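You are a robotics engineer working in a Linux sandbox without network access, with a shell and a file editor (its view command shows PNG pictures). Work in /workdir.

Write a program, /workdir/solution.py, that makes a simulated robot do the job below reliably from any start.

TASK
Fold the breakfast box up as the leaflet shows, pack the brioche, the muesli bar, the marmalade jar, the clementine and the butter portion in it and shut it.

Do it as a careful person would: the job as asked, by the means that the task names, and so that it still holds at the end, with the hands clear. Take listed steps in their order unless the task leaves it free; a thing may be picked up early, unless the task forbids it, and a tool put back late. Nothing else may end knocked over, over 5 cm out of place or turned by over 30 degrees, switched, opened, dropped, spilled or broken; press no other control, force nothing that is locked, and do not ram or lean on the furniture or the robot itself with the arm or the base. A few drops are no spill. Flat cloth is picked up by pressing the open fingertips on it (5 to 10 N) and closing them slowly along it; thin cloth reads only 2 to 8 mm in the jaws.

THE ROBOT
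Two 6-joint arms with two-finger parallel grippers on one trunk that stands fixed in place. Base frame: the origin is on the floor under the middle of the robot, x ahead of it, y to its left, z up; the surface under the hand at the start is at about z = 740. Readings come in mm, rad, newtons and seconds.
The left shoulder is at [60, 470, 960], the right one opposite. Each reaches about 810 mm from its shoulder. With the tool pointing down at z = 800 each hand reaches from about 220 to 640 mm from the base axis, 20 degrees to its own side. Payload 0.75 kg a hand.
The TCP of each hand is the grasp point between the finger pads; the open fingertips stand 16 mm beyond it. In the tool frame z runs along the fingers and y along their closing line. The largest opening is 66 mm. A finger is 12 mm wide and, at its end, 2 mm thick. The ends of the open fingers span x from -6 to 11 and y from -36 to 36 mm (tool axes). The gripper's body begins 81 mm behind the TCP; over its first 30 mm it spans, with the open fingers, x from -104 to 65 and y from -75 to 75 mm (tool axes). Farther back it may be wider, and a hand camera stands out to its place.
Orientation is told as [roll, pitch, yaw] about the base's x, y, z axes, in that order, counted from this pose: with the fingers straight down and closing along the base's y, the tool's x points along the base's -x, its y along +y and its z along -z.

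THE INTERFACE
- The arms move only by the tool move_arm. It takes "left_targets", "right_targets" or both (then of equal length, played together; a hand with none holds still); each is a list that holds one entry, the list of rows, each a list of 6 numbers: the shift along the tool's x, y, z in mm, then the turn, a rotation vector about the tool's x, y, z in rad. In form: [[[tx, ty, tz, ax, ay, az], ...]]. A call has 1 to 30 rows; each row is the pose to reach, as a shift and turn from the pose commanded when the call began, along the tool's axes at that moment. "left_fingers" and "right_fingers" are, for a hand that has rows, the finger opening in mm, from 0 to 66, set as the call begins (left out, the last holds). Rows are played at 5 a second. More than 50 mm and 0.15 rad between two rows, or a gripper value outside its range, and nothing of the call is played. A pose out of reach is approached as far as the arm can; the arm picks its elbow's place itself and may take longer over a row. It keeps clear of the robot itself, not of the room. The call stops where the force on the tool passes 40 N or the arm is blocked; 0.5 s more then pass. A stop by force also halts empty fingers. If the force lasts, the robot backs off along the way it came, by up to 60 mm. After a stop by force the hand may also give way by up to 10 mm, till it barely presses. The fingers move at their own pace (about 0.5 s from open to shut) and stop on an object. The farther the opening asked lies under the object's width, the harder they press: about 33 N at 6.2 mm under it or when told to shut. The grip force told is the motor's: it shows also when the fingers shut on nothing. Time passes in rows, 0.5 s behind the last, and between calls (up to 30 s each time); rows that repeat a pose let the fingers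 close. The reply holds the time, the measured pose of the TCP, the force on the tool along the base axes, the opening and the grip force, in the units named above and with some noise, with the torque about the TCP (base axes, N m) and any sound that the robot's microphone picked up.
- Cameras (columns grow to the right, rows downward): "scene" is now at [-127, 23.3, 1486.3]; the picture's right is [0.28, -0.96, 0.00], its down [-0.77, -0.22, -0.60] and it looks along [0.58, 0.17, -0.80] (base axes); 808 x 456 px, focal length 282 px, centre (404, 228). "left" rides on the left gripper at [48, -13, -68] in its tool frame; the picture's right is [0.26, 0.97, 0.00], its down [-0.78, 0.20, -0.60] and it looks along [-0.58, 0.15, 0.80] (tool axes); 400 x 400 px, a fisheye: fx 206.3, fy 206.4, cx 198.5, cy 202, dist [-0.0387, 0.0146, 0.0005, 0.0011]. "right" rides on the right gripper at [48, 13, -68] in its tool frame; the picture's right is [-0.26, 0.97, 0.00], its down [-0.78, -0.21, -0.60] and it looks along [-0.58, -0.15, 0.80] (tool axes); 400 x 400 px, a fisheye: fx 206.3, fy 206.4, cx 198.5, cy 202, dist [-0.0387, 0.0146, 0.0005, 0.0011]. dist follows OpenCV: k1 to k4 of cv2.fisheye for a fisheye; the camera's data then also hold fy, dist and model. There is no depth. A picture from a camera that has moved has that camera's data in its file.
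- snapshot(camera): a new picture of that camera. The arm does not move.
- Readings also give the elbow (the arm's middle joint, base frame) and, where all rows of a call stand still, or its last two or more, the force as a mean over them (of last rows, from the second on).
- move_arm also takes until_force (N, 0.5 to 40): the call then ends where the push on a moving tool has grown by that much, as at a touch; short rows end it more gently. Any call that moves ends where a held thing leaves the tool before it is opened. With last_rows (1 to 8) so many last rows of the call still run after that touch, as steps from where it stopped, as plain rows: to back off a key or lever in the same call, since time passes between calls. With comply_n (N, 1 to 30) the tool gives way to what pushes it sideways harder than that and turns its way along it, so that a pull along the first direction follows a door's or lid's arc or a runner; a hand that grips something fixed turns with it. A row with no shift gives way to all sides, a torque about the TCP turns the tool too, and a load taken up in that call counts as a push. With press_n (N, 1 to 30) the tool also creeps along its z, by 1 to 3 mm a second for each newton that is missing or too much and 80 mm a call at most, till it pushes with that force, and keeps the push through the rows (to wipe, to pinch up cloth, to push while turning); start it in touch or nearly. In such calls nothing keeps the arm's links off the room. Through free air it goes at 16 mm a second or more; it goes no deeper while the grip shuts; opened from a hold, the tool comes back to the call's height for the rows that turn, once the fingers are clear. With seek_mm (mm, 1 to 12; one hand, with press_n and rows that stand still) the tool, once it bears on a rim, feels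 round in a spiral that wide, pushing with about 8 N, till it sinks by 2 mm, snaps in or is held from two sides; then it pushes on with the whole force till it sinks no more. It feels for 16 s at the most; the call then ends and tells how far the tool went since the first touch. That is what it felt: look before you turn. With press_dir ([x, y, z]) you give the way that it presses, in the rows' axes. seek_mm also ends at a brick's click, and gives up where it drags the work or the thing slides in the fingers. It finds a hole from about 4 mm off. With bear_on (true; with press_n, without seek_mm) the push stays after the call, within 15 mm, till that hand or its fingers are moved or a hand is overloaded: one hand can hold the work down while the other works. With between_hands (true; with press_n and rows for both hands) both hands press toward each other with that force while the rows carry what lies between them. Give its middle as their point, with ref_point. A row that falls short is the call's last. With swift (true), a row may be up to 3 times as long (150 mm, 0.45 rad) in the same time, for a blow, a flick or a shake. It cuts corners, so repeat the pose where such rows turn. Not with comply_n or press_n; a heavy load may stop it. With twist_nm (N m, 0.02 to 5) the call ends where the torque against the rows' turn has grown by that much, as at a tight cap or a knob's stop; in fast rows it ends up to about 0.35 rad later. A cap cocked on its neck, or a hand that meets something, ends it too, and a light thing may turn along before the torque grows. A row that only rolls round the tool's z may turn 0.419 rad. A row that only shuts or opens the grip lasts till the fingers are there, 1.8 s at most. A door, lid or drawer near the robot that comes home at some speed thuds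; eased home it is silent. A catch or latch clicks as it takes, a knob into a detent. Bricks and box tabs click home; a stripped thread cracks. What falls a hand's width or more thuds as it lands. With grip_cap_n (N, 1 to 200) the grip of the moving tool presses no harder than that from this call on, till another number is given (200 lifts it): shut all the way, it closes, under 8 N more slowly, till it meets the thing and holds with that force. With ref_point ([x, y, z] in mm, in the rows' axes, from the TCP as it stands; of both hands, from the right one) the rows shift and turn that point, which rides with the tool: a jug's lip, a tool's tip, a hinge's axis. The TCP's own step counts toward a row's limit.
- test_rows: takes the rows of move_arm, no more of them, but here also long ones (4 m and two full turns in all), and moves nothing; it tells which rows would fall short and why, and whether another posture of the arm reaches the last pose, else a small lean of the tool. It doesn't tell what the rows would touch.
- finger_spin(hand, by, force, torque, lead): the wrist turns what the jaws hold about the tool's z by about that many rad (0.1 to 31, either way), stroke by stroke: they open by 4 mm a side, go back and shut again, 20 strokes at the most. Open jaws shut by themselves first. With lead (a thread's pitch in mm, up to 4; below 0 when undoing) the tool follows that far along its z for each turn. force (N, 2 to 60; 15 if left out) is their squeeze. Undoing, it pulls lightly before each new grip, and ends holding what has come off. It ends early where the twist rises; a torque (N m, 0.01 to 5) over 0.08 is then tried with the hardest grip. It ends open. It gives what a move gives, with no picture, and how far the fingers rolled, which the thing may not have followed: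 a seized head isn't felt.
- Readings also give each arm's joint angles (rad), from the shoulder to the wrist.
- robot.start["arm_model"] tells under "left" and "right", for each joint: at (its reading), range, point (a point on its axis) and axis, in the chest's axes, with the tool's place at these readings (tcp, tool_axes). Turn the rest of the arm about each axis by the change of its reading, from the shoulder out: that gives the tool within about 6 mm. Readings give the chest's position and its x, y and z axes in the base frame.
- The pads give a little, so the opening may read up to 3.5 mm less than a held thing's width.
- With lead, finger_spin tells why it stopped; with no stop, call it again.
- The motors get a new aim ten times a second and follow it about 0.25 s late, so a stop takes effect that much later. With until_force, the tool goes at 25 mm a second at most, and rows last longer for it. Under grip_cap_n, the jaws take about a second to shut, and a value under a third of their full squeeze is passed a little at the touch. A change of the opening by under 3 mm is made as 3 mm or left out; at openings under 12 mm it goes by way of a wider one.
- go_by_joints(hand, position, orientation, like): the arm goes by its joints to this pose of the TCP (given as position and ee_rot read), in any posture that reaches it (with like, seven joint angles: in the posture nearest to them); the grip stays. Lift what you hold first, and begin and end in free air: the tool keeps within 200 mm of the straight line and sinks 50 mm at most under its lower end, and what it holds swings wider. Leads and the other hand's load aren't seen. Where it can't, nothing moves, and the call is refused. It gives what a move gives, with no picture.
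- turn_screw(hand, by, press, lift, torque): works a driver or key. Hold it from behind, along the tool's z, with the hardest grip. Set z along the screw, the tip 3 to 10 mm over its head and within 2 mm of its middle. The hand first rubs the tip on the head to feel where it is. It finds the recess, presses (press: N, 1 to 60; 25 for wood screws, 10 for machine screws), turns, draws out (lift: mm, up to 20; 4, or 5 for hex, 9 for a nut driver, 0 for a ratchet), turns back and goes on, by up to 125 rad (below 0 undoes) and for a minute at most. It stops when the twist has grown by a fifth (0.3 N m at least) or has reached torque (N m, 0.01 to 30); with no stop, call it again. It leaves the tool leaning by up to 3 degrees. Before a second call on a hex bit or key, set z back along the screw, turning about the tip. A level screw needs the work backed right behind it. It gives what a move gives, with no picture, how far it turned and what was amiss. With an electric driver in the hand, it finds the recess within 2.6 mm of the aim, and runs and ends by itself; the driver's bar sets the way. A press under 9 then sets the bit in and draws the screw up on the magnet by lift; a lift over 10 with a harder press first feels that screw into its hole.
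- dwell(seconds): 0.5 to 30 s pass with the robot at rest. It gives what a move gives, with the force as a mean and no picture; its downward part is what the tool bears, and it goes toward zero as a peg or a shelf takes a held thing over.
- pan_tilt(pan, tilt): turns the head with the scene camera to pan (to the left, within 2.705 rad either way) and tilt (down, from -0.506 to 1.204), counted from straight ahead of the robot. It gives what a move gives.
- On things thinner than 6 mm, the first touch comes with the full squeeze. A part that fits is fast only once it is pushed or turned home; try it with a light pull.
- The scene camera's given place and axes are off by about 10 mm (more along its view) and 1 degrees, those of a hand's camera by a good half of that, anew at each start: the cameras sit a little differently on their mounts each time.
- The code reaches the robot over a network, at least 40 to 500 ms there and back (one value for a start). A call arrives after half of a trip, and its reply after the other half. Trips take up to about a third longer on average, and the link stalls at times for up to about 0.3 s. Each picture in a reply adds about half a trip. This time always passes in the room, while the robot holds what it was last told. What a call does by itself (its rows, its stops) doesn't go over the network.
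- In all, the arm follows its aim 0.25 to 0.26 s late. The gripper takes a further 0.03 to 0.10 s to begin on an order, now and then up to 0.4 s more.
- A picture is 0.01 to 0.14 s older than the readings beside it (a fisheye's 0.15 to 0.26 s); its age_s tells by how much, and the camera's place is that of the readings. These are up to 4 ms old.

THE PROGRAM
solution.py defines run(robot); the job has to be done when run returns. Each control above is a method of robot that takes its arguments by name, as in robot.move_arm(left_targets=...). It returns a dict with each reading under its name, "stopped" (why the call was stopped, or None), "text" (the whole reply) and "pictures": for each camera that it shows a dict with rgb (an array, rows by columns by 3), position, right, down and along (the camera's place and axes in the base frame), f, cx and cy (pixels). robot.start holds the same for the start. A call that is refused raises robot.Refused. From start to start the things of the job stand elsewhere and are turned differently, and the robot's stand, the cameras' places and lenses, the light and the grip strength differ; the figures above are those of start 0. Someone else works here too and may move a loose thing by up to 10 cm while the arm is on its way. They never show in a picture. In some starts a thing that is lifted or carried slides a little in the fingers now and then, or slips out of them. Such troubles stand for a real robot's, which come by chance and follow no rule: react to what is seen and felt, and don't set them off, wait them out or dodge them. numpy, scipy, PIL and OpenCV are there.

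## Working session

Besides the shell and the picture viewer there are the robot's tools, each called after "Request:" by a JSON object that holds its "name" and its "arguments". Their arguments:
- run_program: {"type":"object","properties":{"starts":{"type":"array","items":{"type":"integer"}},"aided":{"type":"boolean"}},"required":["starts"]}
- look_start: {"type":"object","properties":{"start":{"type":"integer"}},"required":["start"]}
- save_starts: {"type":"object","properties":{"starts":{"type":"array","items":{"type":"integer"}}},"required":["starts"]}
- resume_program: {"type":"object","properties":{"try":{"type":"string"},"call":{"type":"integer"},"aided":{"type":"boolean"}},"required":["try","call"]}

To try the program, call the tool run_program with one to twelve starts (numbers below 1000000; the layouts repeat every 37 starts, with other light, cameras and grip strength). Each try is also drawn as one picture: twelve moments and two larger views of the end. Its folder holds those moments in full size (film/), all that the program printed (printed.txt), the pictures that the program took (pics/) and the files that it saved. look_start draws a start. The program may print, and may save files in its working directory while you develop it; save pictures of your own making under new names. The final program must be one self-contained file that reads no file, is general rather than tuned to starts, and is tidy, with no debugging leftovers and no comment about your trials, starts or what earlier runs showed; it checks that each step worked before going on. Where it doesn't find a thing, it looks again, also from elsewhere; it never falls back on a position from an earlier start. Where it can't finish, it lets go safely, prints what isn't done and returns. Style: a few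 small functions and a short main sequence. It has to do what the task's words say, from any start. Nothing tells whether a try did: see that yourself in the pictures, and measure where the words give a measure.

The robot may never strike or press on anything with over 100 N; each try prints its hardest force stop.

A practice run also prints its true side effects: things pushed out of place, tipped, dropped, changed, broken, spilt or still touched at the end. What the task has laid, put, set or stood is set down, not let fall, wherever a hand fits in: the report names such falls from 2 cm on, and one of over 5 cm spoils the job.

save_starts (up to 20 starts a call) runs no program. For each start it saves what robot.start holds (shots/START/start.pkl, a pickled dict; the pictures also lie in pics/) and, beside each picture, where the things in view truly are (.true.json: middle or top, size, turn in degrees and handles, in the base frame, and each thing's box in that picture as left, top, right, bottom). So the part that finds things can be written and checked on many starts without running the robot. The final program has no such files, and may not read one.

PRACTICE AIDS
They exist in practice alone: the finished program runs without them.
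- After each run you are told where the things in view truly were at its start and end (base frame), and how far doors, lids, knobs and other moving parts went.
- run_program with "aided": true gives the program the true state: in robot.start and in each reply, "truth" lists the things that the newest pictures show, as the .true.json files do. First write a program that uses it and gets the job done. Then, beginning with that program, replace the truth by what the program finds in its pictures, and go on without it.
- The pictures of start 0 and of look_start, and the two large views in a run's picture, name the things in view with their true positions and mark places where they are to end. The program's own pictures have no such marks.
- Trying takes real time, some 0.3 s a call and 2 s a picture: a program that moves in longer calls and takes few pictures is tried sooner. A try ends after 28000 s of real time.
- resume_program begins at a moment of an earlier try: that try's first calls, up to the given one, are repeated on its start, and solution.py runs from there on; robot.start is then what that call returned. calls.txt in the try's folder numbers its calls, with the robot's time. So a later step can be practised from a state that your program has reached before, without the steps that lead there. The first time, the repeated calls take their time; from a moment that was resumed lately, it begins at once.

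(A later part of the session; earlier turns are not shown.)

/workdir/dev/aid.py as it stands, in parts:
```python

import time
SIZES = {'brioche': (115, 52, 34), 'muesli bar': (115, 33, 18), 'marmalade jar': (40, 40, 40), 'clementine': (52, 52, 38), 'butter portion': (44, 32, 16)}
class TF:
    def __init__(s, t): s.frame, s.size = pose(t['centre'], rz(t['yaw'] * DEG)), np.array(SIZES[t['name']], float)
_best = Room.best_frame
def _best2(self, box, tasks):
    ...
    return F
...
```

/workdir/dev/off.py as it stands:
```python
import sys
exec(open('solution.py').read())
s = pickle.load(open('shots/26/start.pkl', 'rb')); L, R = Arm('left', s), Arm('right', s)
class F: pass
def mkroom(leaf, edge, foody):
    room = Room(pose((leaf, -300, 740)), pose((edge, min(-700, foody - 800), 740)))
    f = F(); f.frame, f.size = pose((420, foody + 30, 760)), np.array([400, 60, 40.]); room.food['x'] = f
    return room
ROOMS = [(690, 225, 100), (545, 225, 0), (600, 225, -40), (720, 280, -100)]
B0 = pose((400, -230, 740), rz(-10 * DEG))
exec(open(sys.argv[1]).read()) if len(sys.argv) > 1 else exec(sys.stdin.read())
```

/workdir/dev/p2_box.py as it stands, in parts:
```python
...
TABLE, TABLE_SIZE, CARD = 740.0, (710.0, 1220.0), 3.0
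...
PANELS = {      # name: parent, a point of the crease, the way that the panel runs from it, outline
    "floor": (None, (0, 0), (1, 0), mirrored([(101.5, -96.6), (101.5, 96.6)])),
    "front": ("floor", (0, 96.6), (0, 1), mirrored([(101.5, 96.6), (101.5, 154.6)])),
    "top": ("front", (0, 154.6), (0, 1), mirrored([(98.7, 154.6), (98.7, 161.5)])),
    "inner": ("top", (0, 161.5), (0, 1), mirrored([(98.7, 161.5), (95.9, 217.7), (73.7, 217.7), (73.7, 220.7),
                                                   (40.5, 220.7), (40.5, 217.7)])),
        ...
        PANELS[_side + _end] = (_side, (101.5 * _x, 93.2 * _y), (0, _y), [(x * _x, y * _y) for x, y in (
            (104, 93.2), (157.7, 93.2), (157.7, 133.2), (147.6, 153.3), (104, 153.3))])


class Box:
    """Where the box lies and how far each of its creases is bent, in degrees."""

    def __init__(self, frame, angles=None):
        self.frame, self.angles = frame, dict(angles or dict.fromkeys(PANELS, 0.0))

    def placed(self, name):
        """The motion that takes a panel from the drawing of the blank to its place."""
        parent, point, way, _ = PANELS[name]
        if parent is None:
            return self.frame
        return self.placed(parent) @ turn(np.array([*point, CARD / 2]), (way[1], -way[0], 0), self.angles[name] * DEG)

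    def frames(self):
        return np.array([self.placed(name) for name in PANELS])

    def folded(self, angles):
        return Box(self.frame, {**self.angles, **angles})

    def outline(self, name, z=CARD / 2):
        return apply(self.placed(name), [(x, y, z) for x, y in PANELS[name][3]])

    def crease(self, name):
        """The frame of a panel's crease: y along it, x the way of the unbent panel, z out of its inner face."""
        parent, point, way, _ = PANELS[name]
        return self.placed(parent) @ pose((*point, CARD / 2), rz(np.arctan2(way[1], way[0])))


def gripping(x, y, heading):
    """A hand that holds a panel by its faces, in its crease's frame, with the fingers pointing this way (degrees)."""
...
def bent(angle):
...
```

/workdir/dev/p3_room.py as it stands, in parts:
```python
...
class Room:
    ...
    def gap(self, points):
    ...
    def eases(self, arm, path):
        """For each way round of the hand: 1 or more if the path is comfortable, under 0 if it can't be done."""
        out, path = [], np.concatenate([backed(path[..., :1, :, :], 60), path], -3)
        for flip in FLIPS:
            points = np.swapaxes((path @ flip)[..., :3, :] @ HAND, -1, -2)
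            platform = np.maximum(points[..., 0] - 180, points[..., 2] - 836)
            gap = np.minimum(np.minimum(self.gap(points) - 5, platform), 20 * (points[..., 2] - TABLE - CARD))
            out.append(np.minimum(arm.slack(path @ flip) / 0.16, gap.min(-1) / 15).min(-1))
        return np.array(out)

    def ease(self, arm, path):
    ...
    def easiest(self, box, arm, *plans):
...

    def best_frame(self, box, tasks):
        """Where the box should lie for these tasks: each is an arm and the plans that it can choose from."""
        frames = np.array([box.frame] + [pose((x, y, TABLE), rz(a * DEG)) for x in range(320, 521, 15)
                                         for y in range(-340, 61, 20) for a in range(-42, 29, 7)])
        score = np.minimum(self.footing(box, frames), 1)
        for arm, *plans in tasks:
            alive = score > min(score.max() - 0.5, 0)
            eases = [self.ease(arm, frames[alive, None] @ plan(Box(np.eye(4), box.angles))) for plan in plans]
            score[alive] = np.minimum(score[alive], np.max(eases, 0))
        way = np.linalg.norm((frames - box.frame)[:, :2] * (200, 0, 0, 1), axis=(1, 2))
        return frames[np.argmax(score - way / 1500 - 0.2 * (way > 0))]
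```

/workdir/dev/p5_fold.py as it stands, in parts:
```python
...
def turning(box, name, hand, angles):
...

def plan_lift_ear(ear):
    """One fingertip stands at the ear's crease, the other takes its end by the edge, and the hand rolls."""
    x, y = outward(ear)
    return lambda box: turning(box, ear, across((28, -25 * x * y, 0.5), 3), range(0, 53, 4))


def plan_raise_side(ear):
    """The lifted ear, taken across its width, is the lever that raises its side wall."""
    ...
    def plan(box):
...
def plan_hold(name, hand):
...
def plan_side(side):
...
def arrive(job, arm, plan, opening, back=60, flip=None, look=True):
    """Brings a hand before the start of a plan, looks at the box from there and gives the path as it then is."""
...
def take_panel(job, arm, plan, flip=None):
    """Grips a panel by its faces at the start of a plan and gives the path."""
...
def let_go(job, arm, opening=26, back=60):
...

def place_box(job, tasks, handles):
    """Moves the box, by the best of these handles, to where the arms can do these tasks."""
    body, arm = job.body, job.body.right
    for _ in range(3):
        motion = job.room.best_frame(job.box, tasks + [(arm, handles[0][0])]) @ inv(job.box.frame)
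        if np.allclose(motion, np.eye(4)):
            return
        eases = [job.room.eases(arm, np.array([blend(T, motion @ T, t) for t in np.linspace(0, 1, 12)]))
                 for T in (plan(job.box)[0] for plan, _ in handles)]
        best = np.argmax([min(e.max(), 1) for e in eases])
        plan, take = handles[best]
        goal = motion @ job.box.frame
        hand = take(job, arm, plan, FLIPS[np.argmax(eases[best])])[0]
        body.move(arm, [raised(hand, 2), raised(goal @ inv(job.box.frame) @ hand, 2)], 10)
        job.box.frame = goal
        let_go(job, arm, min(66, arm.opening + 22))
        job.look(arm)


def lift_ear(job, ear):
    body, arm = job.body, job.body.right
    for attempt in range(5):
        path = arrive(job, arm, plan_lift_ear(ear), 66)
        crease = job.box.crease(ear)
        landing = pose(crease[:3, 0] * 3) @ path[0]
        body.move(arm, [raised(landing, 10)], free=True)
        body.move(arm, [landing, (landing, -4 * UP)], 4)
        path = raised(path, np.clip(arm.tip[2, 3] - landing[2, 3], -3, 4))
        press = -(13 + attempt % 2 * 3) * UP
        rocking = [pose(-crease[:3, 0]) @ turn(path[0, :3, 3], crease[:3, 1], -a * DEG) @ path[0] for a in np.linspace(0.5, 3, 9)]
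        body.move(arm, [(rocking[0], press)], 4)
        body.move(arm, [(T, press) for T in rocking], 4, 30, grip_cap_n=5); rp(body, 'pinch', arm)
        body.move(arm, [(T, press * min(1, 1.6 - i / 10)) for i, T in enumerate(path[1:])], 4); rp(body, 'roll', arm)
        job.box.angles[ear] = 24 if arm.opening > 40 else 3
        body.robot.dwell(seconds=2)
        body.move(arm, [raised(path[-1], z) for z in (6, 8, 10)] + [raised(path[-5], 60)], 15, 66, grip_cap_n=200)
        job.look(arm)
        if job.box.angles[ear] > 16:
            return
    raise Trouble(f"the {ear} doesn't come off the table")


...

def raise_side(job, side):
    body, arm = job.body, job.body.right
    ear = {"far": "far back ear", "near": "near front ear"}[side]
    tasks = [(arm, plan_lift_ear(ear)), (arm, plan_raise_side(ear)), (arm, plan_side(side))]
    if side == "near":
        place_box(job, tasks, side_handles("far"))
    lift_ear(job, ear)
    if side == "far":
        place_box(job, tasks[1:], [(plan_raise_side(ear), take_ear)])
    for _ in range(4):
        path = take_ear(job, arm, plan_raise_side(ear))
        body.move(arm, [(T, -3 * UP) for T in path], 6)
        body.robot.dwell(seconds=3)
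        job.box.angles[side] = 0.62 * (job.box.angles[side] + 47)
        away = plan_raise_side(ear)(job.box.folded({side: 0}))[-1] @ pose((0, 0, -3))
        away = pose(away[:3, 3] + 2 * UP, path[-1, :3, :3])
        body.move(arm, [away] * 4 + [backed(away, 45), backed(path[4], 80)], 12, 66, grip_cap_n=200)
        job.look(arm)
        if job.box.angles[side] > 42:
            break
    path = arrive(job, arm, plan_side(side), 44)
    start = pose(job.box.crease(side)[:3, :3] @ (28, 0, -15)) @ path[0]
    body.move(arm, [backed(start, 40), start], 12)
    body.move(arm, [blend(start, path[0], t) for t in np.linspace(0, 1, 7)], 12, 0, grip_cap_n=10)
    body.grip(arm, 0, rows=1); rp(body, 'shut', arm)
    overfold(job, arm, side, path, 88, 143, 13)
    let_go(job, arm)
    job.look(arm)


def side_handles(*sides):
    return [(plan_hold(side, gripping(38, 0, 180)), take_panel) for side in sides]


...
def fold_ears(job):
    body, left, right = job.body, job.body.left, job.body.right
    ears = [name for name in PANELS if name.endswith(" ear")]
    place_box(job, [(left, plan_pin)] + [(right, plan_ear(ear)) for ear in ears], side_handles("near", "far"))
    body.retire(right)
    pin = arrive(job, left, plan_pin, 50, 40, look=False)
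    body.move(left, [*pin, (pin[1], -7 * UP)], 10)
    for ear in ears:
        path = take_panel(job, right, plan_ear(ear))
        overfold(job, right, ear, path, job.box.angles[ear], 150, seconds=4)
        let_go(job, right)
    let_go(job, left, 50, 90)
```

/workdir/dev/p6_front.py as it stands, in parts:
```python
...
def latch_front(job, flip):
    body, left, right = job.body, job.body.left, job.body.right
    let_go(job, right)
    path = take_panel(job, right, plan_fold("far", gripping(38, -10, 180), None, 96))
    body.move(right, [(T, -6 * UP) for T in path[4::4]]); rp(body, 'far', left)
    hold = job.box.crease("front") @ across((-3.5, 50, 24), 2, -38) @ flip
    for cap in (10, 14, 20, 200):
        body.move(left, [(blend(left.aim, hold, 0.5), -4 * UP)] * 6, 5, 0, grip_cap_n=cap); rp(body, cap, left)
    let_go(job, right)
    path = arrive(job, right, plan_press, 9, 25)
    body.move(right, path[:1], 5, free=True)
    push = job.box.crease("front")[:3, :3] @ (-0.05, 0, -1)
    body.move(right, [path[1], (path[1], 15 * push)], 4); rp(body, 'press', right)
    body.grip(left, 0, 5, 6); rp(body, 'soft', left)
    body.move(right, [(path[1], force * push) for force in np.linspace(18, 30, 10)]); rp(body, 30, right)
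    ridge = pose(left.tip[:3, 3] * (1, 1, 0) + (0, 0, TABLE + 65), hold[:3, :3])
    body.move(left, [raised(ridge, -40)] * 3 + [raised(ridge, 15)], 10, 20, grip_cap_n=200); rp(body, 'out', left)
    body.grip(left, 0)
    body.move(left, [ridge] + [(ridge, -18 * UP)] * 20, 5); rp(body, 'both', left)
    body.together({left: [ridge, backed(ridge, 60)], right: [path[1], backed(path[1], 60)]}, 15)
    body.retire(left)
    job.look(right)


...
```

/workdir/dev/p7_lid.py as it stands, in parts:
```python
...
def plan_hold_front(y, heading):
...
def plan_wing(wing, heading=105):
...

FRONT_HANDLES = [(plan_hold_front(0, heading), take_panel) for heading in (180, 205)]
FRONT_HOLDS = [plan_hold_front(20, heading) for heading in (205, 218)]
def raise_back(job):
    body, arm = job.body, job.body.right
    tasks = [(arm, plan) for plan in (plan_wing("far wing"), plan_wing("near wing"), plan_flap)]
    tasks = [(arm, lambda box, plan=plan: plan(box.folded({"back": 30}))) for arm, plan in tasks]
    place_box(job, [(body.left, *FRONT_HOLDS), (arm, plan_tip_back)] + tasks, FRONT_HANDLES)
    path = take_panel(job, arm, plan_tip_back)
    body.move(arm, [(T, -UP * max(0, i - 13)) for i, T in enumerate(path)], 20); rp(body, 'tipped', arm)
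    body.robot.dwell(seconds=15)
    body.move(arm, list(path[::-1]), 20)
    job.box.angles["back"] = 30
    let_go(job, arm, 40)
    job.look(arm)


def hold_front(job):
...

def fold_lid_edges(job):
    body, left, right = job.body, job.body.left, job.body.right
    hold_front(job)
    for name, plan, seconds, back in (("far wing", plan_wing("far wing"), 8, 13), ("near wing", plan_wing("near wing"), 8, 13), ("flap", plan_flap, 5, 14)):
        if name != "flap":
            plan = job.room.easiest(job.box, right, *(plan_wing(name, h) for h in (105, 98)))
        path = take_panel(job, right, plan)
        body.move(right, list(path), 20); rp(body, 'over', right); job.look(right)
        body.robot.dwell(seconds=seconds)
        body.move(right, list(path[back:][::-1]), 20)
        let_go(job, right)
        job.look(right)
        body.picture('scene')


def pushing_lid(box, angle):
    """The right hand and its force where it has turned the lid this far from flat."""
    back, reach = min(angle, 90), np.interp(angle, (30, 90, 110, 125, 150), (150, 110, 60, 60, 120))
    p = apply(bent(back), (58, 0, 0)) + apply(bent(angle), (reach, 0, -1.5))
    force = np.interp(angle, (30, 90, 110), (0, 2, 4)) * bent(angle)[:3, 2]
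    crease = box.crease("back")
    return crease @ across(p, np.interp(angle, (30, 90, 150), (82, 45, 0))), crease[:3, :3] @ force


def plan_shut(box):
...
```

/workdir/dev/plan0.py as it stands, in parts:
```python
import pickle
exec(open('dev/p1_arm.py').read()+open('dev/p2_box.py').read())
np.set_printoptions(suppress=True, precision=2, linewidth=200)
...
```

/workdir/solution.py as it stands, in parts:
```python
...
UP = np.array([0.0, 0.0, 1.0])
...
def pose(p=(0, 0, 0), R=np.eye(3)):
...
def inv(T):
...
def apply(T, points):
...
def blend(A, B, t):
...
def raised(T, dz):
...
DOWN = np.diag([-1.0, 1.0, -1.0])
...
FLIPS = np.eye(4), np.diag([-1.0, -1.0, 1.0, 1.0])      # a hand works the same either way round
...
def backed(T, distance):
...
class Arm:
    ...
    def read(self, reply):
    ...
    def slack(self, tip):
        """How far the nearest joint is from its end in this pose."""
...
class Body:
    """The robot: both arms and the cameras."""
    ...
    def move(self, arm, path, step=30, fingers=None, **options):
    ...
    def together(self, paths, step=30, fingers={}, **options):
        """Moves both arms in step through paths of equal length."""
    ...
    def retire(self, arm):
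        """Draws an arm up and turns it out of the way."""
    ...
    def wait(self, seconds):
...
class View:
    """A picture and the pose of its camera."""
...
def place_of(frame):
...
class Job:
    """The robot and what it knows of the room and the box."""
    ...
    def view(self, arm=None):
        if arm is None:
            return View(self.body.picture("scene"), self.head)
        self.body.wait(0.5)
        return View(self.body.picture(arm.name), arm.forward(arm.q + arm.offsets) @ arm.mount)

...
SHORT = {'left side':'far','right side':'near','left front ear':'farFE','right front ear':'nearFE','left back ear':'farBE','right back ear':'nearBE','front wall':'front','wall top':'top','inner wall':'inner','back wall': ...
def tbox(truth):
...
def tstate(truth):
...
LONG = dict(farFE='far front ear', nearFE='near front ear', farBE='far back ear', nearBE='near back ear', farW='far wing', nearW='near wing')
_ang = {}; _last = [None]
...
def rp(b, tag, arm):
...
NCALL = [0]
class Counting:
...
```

```bash
cd /workdir; sed -n '/^def run/,$p' runs/023_start26/solution.py | cut -c1-220; head -12 runs/023_start26/printed.txt | cut -c1-200; head -14 runs/078_start26/printed.txt | cut -c1-160; grep -l -i "drag" dev/e*.py
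```

```text
def run(robot):
    b, L, R = setup(robot, 26)
    B = tbox(robot.start['truth'])
    b.play({L: L.steps([pose((330, 450, 1000), DOWN)], 35), R: R.steps([pose((330, -500, 1000), DOWN)], 35)}, free=True)
    G = pose((0, -70, 0), DOWN)
    b.move(R, [raised(B @ G, 100)], free=True); b.move(R, [raised(B @ G, 15)], free=True)
    W = pose((400, -280, 740))
    b.move(R, [raised(B @ G, 4)], step=6)
    def rep(tag):
        Bn = tbox(b.reply['truth']); print(tag, apply(inv(Bn) @ R.tip, [0, -R.opening / 2, 0]), apply(inv(Bn) @ R.tip, [0, R.opening / 2, 0]), R.opening, b.reply['right_finger_force'], R.force, felt(R), tstate(b.reply['t
    b.play({R: [(R.goal, R.strain)] * 8}, press_n=6); say(b, 'press', R, B)
    for t in np.arange(1, 9) / 8:
        b.move(R, [raised(blend(B, W, t) @ G, 4)], step=6, press_n=6); rep(t)
    say(b, 'drag', R, W)
    for P in (6, 15):
        b.play({R: [(R.goal, R.strain)] * 8}, press_n=P, fingers=66, grip_cap_n=200); rep('P%d' % P)
        for w in (60, 54, 48):
            b.grip(R, w); rep(w)
    b.move(R, [raised(R.aim, 30)]); say(b, 'up', R, W)
    b.move(R, [raised(R.aim, 30)], free=True)
    b.move(R, [pose((380, -520, 1000), DOWN)], free=True, fingers=66)
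    robot.pan_tilt(pan=-0.45, tilt=0.9); b.picture('scene'); b.picture('right'); b.take(robot.dwell(seconds=.5))
press    tip[ -0.1 -70.6   3.8] aim[  0. -70.   4.] F[1. 1. 9.] o65.9 g0.1 | box[423, -117, 741] -12 t0 
0.125 [  -0.4 -105.9    4.1] [ -2.  -40.7   5.7] 65.2 0.1 [3.  7.5 6.9] [-0.6 -4.8  0.6] box[423, -121, 741] -12 t0 
0.25 [   0.1 -107.7    4.1] [ -2.7 -43.    6.2] 64.8 0.0 [3.1 8.8 9.7] [-0.9 -6.3  0. ] box[422, -135, 741] -11 t0 
0.375 [  -0.3 -110.2    4.4] [ -3.8 -45.6   6.2] 64.8 0.1 [3.5 7.7 8.8] [-0.7 -6.  -0.4] box[422, -154, 742] -10 t0 
0.5 [  -0.  -112.8    4.5] [ -4.5 -48.1   6. ] 64.8 0.1 [4.1 7.4 9.4] [-0.6 -5.8 -0.8] box[421, -173, 741] -9 t0 
0.625 [   0.1 -115.2    4.6] [ -5.7 -50.7   6.2] 64.8 0.0 [4.  7.3 9.7] [-0.9 -6.1  0.6] box[420, -191, 742] -9 t0 
0.75 [  -0.2 -117.8    4.8] [ -7.  -53.4   6.4] 64.8 0.1 [ 3.2  8.  10.7] [-0.8 -5.7 -2.7] box[421, -209, 741] -8 t0 
0.875 [  -0.3 -121.     4.7] [ -8.4 -56.8   6.1] 64.8 0.1 [ 3.2  7.5 10.4] [-1.5 -6.5  2.2] box[420, -227, 742] -8 t0 
1.0 [  -0.2 -124.7    4.8] [ -9.1 -60.6   5.8] 64.8 0.1 [ 2.9  6.3 10.6] [-0.8 -6.2 -1. ] box[419, -244, 741] -7 t0 
drag     tip[  3.  -55.1   5.3] aim[  0. -70.   4.] F[ 3.  6. 11.] o64.8 g0.1 | box[419, -244, 741] -7 t0 
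P6 [  -0.2 -124.6    4.8] [ -9.2 -60.4   5.8] 64.8 0.1 [2.2 5.7 9.2] [-0.8 -6.2 -0.8] box[419, -244, 742] -7 t0 
60 [  -0.4 -124.7    4.9] [ -8.4 -66.3   5.9] 59.0 0.0 [ 1.5  5.3 13.2] [-1.6 -5.1  1.8] box[419, -244, 742] -7 t0 
  look 4 box[420, -247, 742] -7 t0 
pinch e[ 0 -3  1] F[-7 -2 20] o62 box[420, -247, 742] -7 t0 farBE=3 
roll e[ 3 -3  2] F[-10  -6  14] o56 box[421, -248, 742] -6 t0 farBE=51 
  look 12 box[421, -248, 742] -6 t0 farBE=25 
frame [ 425. -240.] -14 foot 1.3 [1.0, 2.1, 1.0] 0s
  look 15 box[421, -248, 742] -6 t0 
  look 20 box[423, -238, 742] -13 t0 farBE=23 
frame [ 423. -238.] -13 foot 1.2 [1.0, 2.1, 1.0] 0s
  look 23 box[423, -238, 742] -13 t0 
  look 29 box[417, -233, 742] -15 t0 farBE=20 far=27 
  look 31 box[417, -233, 742] -15 t0 
  look 37 box[382, -233, 742] -10 t0 farBE=26 far=44 
  look 39 box[382, -233, 742] -10 t0 
shut e[ 2 -1  0] F[3 2 1] o4 box[377, -232, 741] -10 t0 far=78 
dev/e15.py
dev/e16.py
dev/e30.py
```

```bash
cd /workdir; python - <<'E'
import re
s=open('dev/p3_room.py').read()
s=s.replace('''            out.append(np.minimum(arm.slack(path @ flip) / 0.16, gap.min(-1) / 15).min(-1))''','''            out.append(np.min([arm.slack(path @ flip) / 0.16, gap.min(-1) / 15, backing], (0, -1)))''')
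s=s.replace('''        for flip in FLIPS:
''','''        inset, _, height = np.moveaxis(apply(inv(self.table), path[..., :3, 3]), -1, 0)
        backing = np.where(height < 4, inset / 15 - 1.3, np.inf)
        for flip in FLIPS:
''')
s=s.replace("def best_frame(self, box, tasks):","def best_frame(self, box, tasks, turns):").replace("for a in range(-42, 29, 7)]","for a in turns]")
open('dev/p3_room.py','w').write(s)
s=open('dev/aid.py').read()
s=s.replace("self, box, tasks)","self, box, tasks, turns)")
open('dev/aid.py','w').write(s)
s=open('dev/p5_fold.py').read()
a=s.index("def place_box"); b=s.index("def lift_ear")
s=s[:a]+'''def place_box(job, tasks, handles, turns=range(-42, 29, 7)):
    """Moves the box, by the best of these handles, to where the arms can do these tasks."""
    body, room, arm = job.body, job.room, job.body.right
    for _ in range(3):
        eases = [room.ease(arm, plan(job.box)) for plan in handles]
        plans = [plan for plan, ease in zip(handles, eases) if ease >= min(0.2, max(eases))]
        goal = room.best_frame(job.box, tasks + [(arm, *plans)], turns)
        if np.allclose(goal, job.box.frame):
            return
        way = np.array([blend(job.box.frame, goal, t) for t in np.linspace(0, 1, 12)]) @ inv(job.box.frame)
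        eases = [room.eases(arm, way @ plan(job.box)[0]) for plan in plans]
        best = np.argmax([min(e.max(), 1) for e in eases])
        hand = handles[plans[best]](job, arm, plans[best], FLIPS[np.argmax(eases[best])])[0]
        lift, force = (0, -8 * UP) if plans[best] is plan_slide else (2, 0 * UP)
        body.move(arm, [(raised(blend(job.box.frame, goal, t) @ inv(job.box.frame) @ hand, lift), force)
                        for t in np.linspace(0, 1, 6)], 10)
        job.box.frame = goal
        let_go(job, arm, min(66, arm.opening + 22))
        job.look(arm)


def press_blank(job, arm, plan, flip):
    path = arrive(job, arm, plan, 50, flip=flip)
    job.body.move(arm, [backed(path[0], 15), path[0]], 10)
    return path


'''+s[b:]
a=s.index("def raise_side(job"); b=s.index("    for _ in range(4):\n        path = take_ear")
s=s[:a]+'''def raise_side(job, ear):
    body, arm, side = job.body, job.body.right, PANELS[ear][0]
'''+s[b:]
s=s.replace('''    return [(plan_hold(side, gripping(38, 0, 180)), take_panel) for side in sides]
''','''    return {plan_hold(side, gripping(38, 0, 180)): take_panel for side in sides}


def raise_sides(job):
    room, arm = job.room, job.body.right
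    plans = {plan_lift_ear(ear): ear for ear in EARS}
    place_box(job, [(arm, *plans)], {plan_slide: press_blank}, place_of(job.box.frame)[2:])
    for turn_of_second in (False, True):
        ear = plans[room.easiest(job.box, arm, *plans)]
        side = PANELS[ear][0]
        lift_ear(job, ear)
        place_box(job, [(arm, plan_side(side))], {plan_raise_side(ear): take_ear})
        raise_side(job, ear)
        if not turn_of_second:
            plans = {joined(plan_lift_ear(ear), plan_raise_side(ear), plan_side(PANELS[ear][0])): ear
                     for ear in EARS if PANELS[ear][0] != side}
            place_box(job, [(arm, *plans)], side_handles(side))
''')
s=s.replace('''    ears = [name for name in PANELS if name.endswith(" ear")]
''','').replace("for ear in ears","for ear in EARS")
s=s.replace('''def plan_lift_ear''','''def joined(*plans):
    return lambda box: np.concatenate([plan(box) for plan in plans])


def plan_slide(box):
    return np.array([box.frame @ pose((0, -70, CARD), DOWN)])


def plan_lift_ear''')
s=s.replace("body.robot.dwell(seconds=","body.wait(")
s=s.replace('''        let_go(job, right)
    let_go(job, left, 50, 90)''','''        let_go(job, right)
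    let_go(job, left, 50, 90)
    body.retire(left)
    job.look(right)''')
open('dev/p5_fold.py','w').write(s)
s=open('dev/p2_box.py').read()
s=s.replace('''

class Box:''','''EARS = "far back ear", "near front ear", "near back ear", "far front ear"


class Box:''',1).replace("153.3))])\nEARS","153.3))])\nEARS")
open('dev/p2_box.py','w').write(s)
s=open('dev/p7_lid.py').read()
s=s.replace("[(plan_hold_front(0, heading), take_panel) for heading in (180, 205)]","{plan_hold_front(0, heading): take_panel for heading in (180, 205)}")
s=s.replace("body.robot.dwell(seconds=","body.wait(")
a=s.index("def fold_lid_edges"); b=s.index("def pushing_lid")
s=s[:a]+'''def fold_lid_edges(job):
    body, left, right = job.body, job.body.left, job.body.right
    hold_front(job)
    for name, seconds, rest, back in (("far wing", 8, 89, 13), ("near wing", 8, 89, 13), ("flap", 5, 79, 14)):
        plans = [plan_flap] if name == "flap" else [plan_wing(name, heading) for heading in (105, 98)]
        path = take_panel(job, right, job.room.easiest(job.box, right, *plans))
        body.move(right, list(path), 20); rp(body, 'over', right)
        body.wait(seconds)
        body.move(right, list(path[back:][::-1]), 20)
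        job.box.angles[name] = rest
        let_go(job, right)
        job.look(right)
    let_go(job, left, 40)
    body.retire(left)


'''+s[b:]+'''

def shut_lid(job):
    body, left, right = job.body, job.body.left, job.body.right
    body.retire(right)
    tuck = arrive(job, left, plan_tuck, 20)
    body.move(left, tuck[:1], 10)
    flip = FLIPS[np.argmax(job.room.eases(right, plan_shut(job.box)))]
    arrive(job, right, plan_shut, 0, flip=flip, look=False)

    def pushes(*angles):
        return [(T @ flip, force) for T, force in (pushing_lid(job.box, angle) for angle in angles)]
    body.move(right, pushes(*range(25, 154, 4)), 12); rp(body, 'pushed', right); job.look(left)
    body.move(left, tuck[1:4], 8); rp(body, 'tuck', left)
    body.together({left: tuck[4:], right: pushes(167)}, 4); rp(body, 'down', left)
    body.move(left, [backed(tuck[4], 60)], 10)
    home = pushes(180)[0][0]
    body.move(right, pushes(172, 177) + [(home, -8 * UP)] * 8, 4); rp(body, 'home', right)
    body.move(right, [home, raised(home, 80)], 10)
    job.box.angles.update(back=90, lid=91, flap=89)
    job.look(left)
'''
open('dev/p7_lid.py','w').write(s)
s=open('dev/p6_front.py').read()
s=s.replace('''grip_cap_n=cap); rp(body, cap, left)
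''','''grip_cap_n=cap); rp(body, cap, left)
    body.move(right, turning(job.box, "far", inv(job.box.crease("far") @ bent(96)) @ path[-1], (90, 84)))
''')
s=s.replace('''    body.retire(left)
    job.look(right)''','''    job.box.angles.update({"front": 90, "top": 84, "inner": 96, "far": 89, "near": 89, "far front ear": 90, "near front ear": 90})
    body.retire(left)
    job.look(right)''')
open('dev/p6_front.py','w').write(s)
E
cat >> dev/aid.py <<'E'
import builtins, traceback, copy
LOG = []; _out = []
def logto():
    f = open('log.txt', 'w', buffering=1); globals()['print'] = lambda *a, **k: builtins.print(*a, file=f, **k)
def pack_view(v):
    return dict({k: x for k, x in v.lens.items() if k != 'rgb'}, png=cv2.imencode('.png', np.asarray(v.lens['rgb']))[1]), v.frame
def unpack_view(p): return View(dict(p[0], rgb=cv2.imdecode(p[0]['png'], 1)), p[1])
_truths = []
def _picture(self, camera):
    r = self.robot.snapshot(camera=camera); _truths.append(r.get('truth') or []); return r['pictures'][camera]
Body.picture = _picture
def true_now(job):
    tr = list({t['name']: t for t in sum(_truths[-2:], [])}.values())
    for t in tr:
        k = SHORT.get(t['name'][14:])
        if k: _ang[LONG.get(k, k)] = t['now']
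    F = job.gauge @ tbox(tr) if any(t['name'] == 'breakfast box' for t in tr) else job.box.frame
    return tr, Box(F, {**dict.fromkeys(PANELS, 0.0), **_ang})
def aided_look(job, arm, *a, **k):
    views = [job.view(arm), job.view()]; tr, box = true_now(job)
    LOG.append(dict(n=NCALL[0], arm=arm.name, views=[pack_view(v) for v in views], pred=(job.box.frame, dict(job.box.angles)), true=(box.frame, dict(box.angles)), truth=tr))
    job.box = box; print('  look', NCALL[0], tstate(tr))
def save_state(job):
    pickle.dump(dict(log=LOG, cal=[(a.offsets, a.mount) for a in job.body.arms], head=job.head, room=(job.room.leaflet, job.room.table), gauge=job.gauge,
                     survey=[pack_view(job.scene)] + [pack_view(s[0]) for a in job.shots for s in job.shots[a]], qs=[s[1:] for a in job.shots for s in job.shots[a]], truth0=job.truth0), open('log.pkl', 'wb'))
E
cat > dev/e45.py <<'E'
Job.look = aided_look
def run(robot):
    logto(); job = Job(Counting(robot)); job.survey()
    job.truth0 = tr = list({t['name']: t for t in sum(_truths, [])}.values())
    job.gauge = job.box.frame @ inv(tbox(tr)); job.room.food = {t['name']: TF(t) for t in tr if t['name'] in SIZES}
    print('cal', place_of(job.box.frame) - place_of(tbox(tr)), *[(a.offsets * 1000).round() for a in job.body.arms], place_of(job.room.leaflet), place_of(job.room.table))
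    try:
        for step in (raise_sides, fold_ears, fold_front, raise_back, fold_lid_edges, shut_lid):
            print('==', step.__name__, NCALL[0]); step(job)
    except Exception:
        print(traceback.format_exc())
    save_state(job)
E
./mk dev/e45.py; grep -n -B2 -A2 "^EARS" solution.py; python -m pyflakes solution.py 2>&1 | head; echo 'print(len(RIM_POINT))' | python dev/off.py
```

```text
323-        PANELS[_side + _end] = (_side, (101.5 * _x, 93.2 * _y), (0, _y), [(x * _x, y * _y) for x, y in (
324-            (104, 93.2), (157.7, 93.2), (157.7, 133.2), (147.6, 153.3), (104, 153.3))])
325:EARS = "far back ear", "near front ear", "near back ear", "far front ear"
326-
327-
python3.13: No module named pyflakes
1284
```

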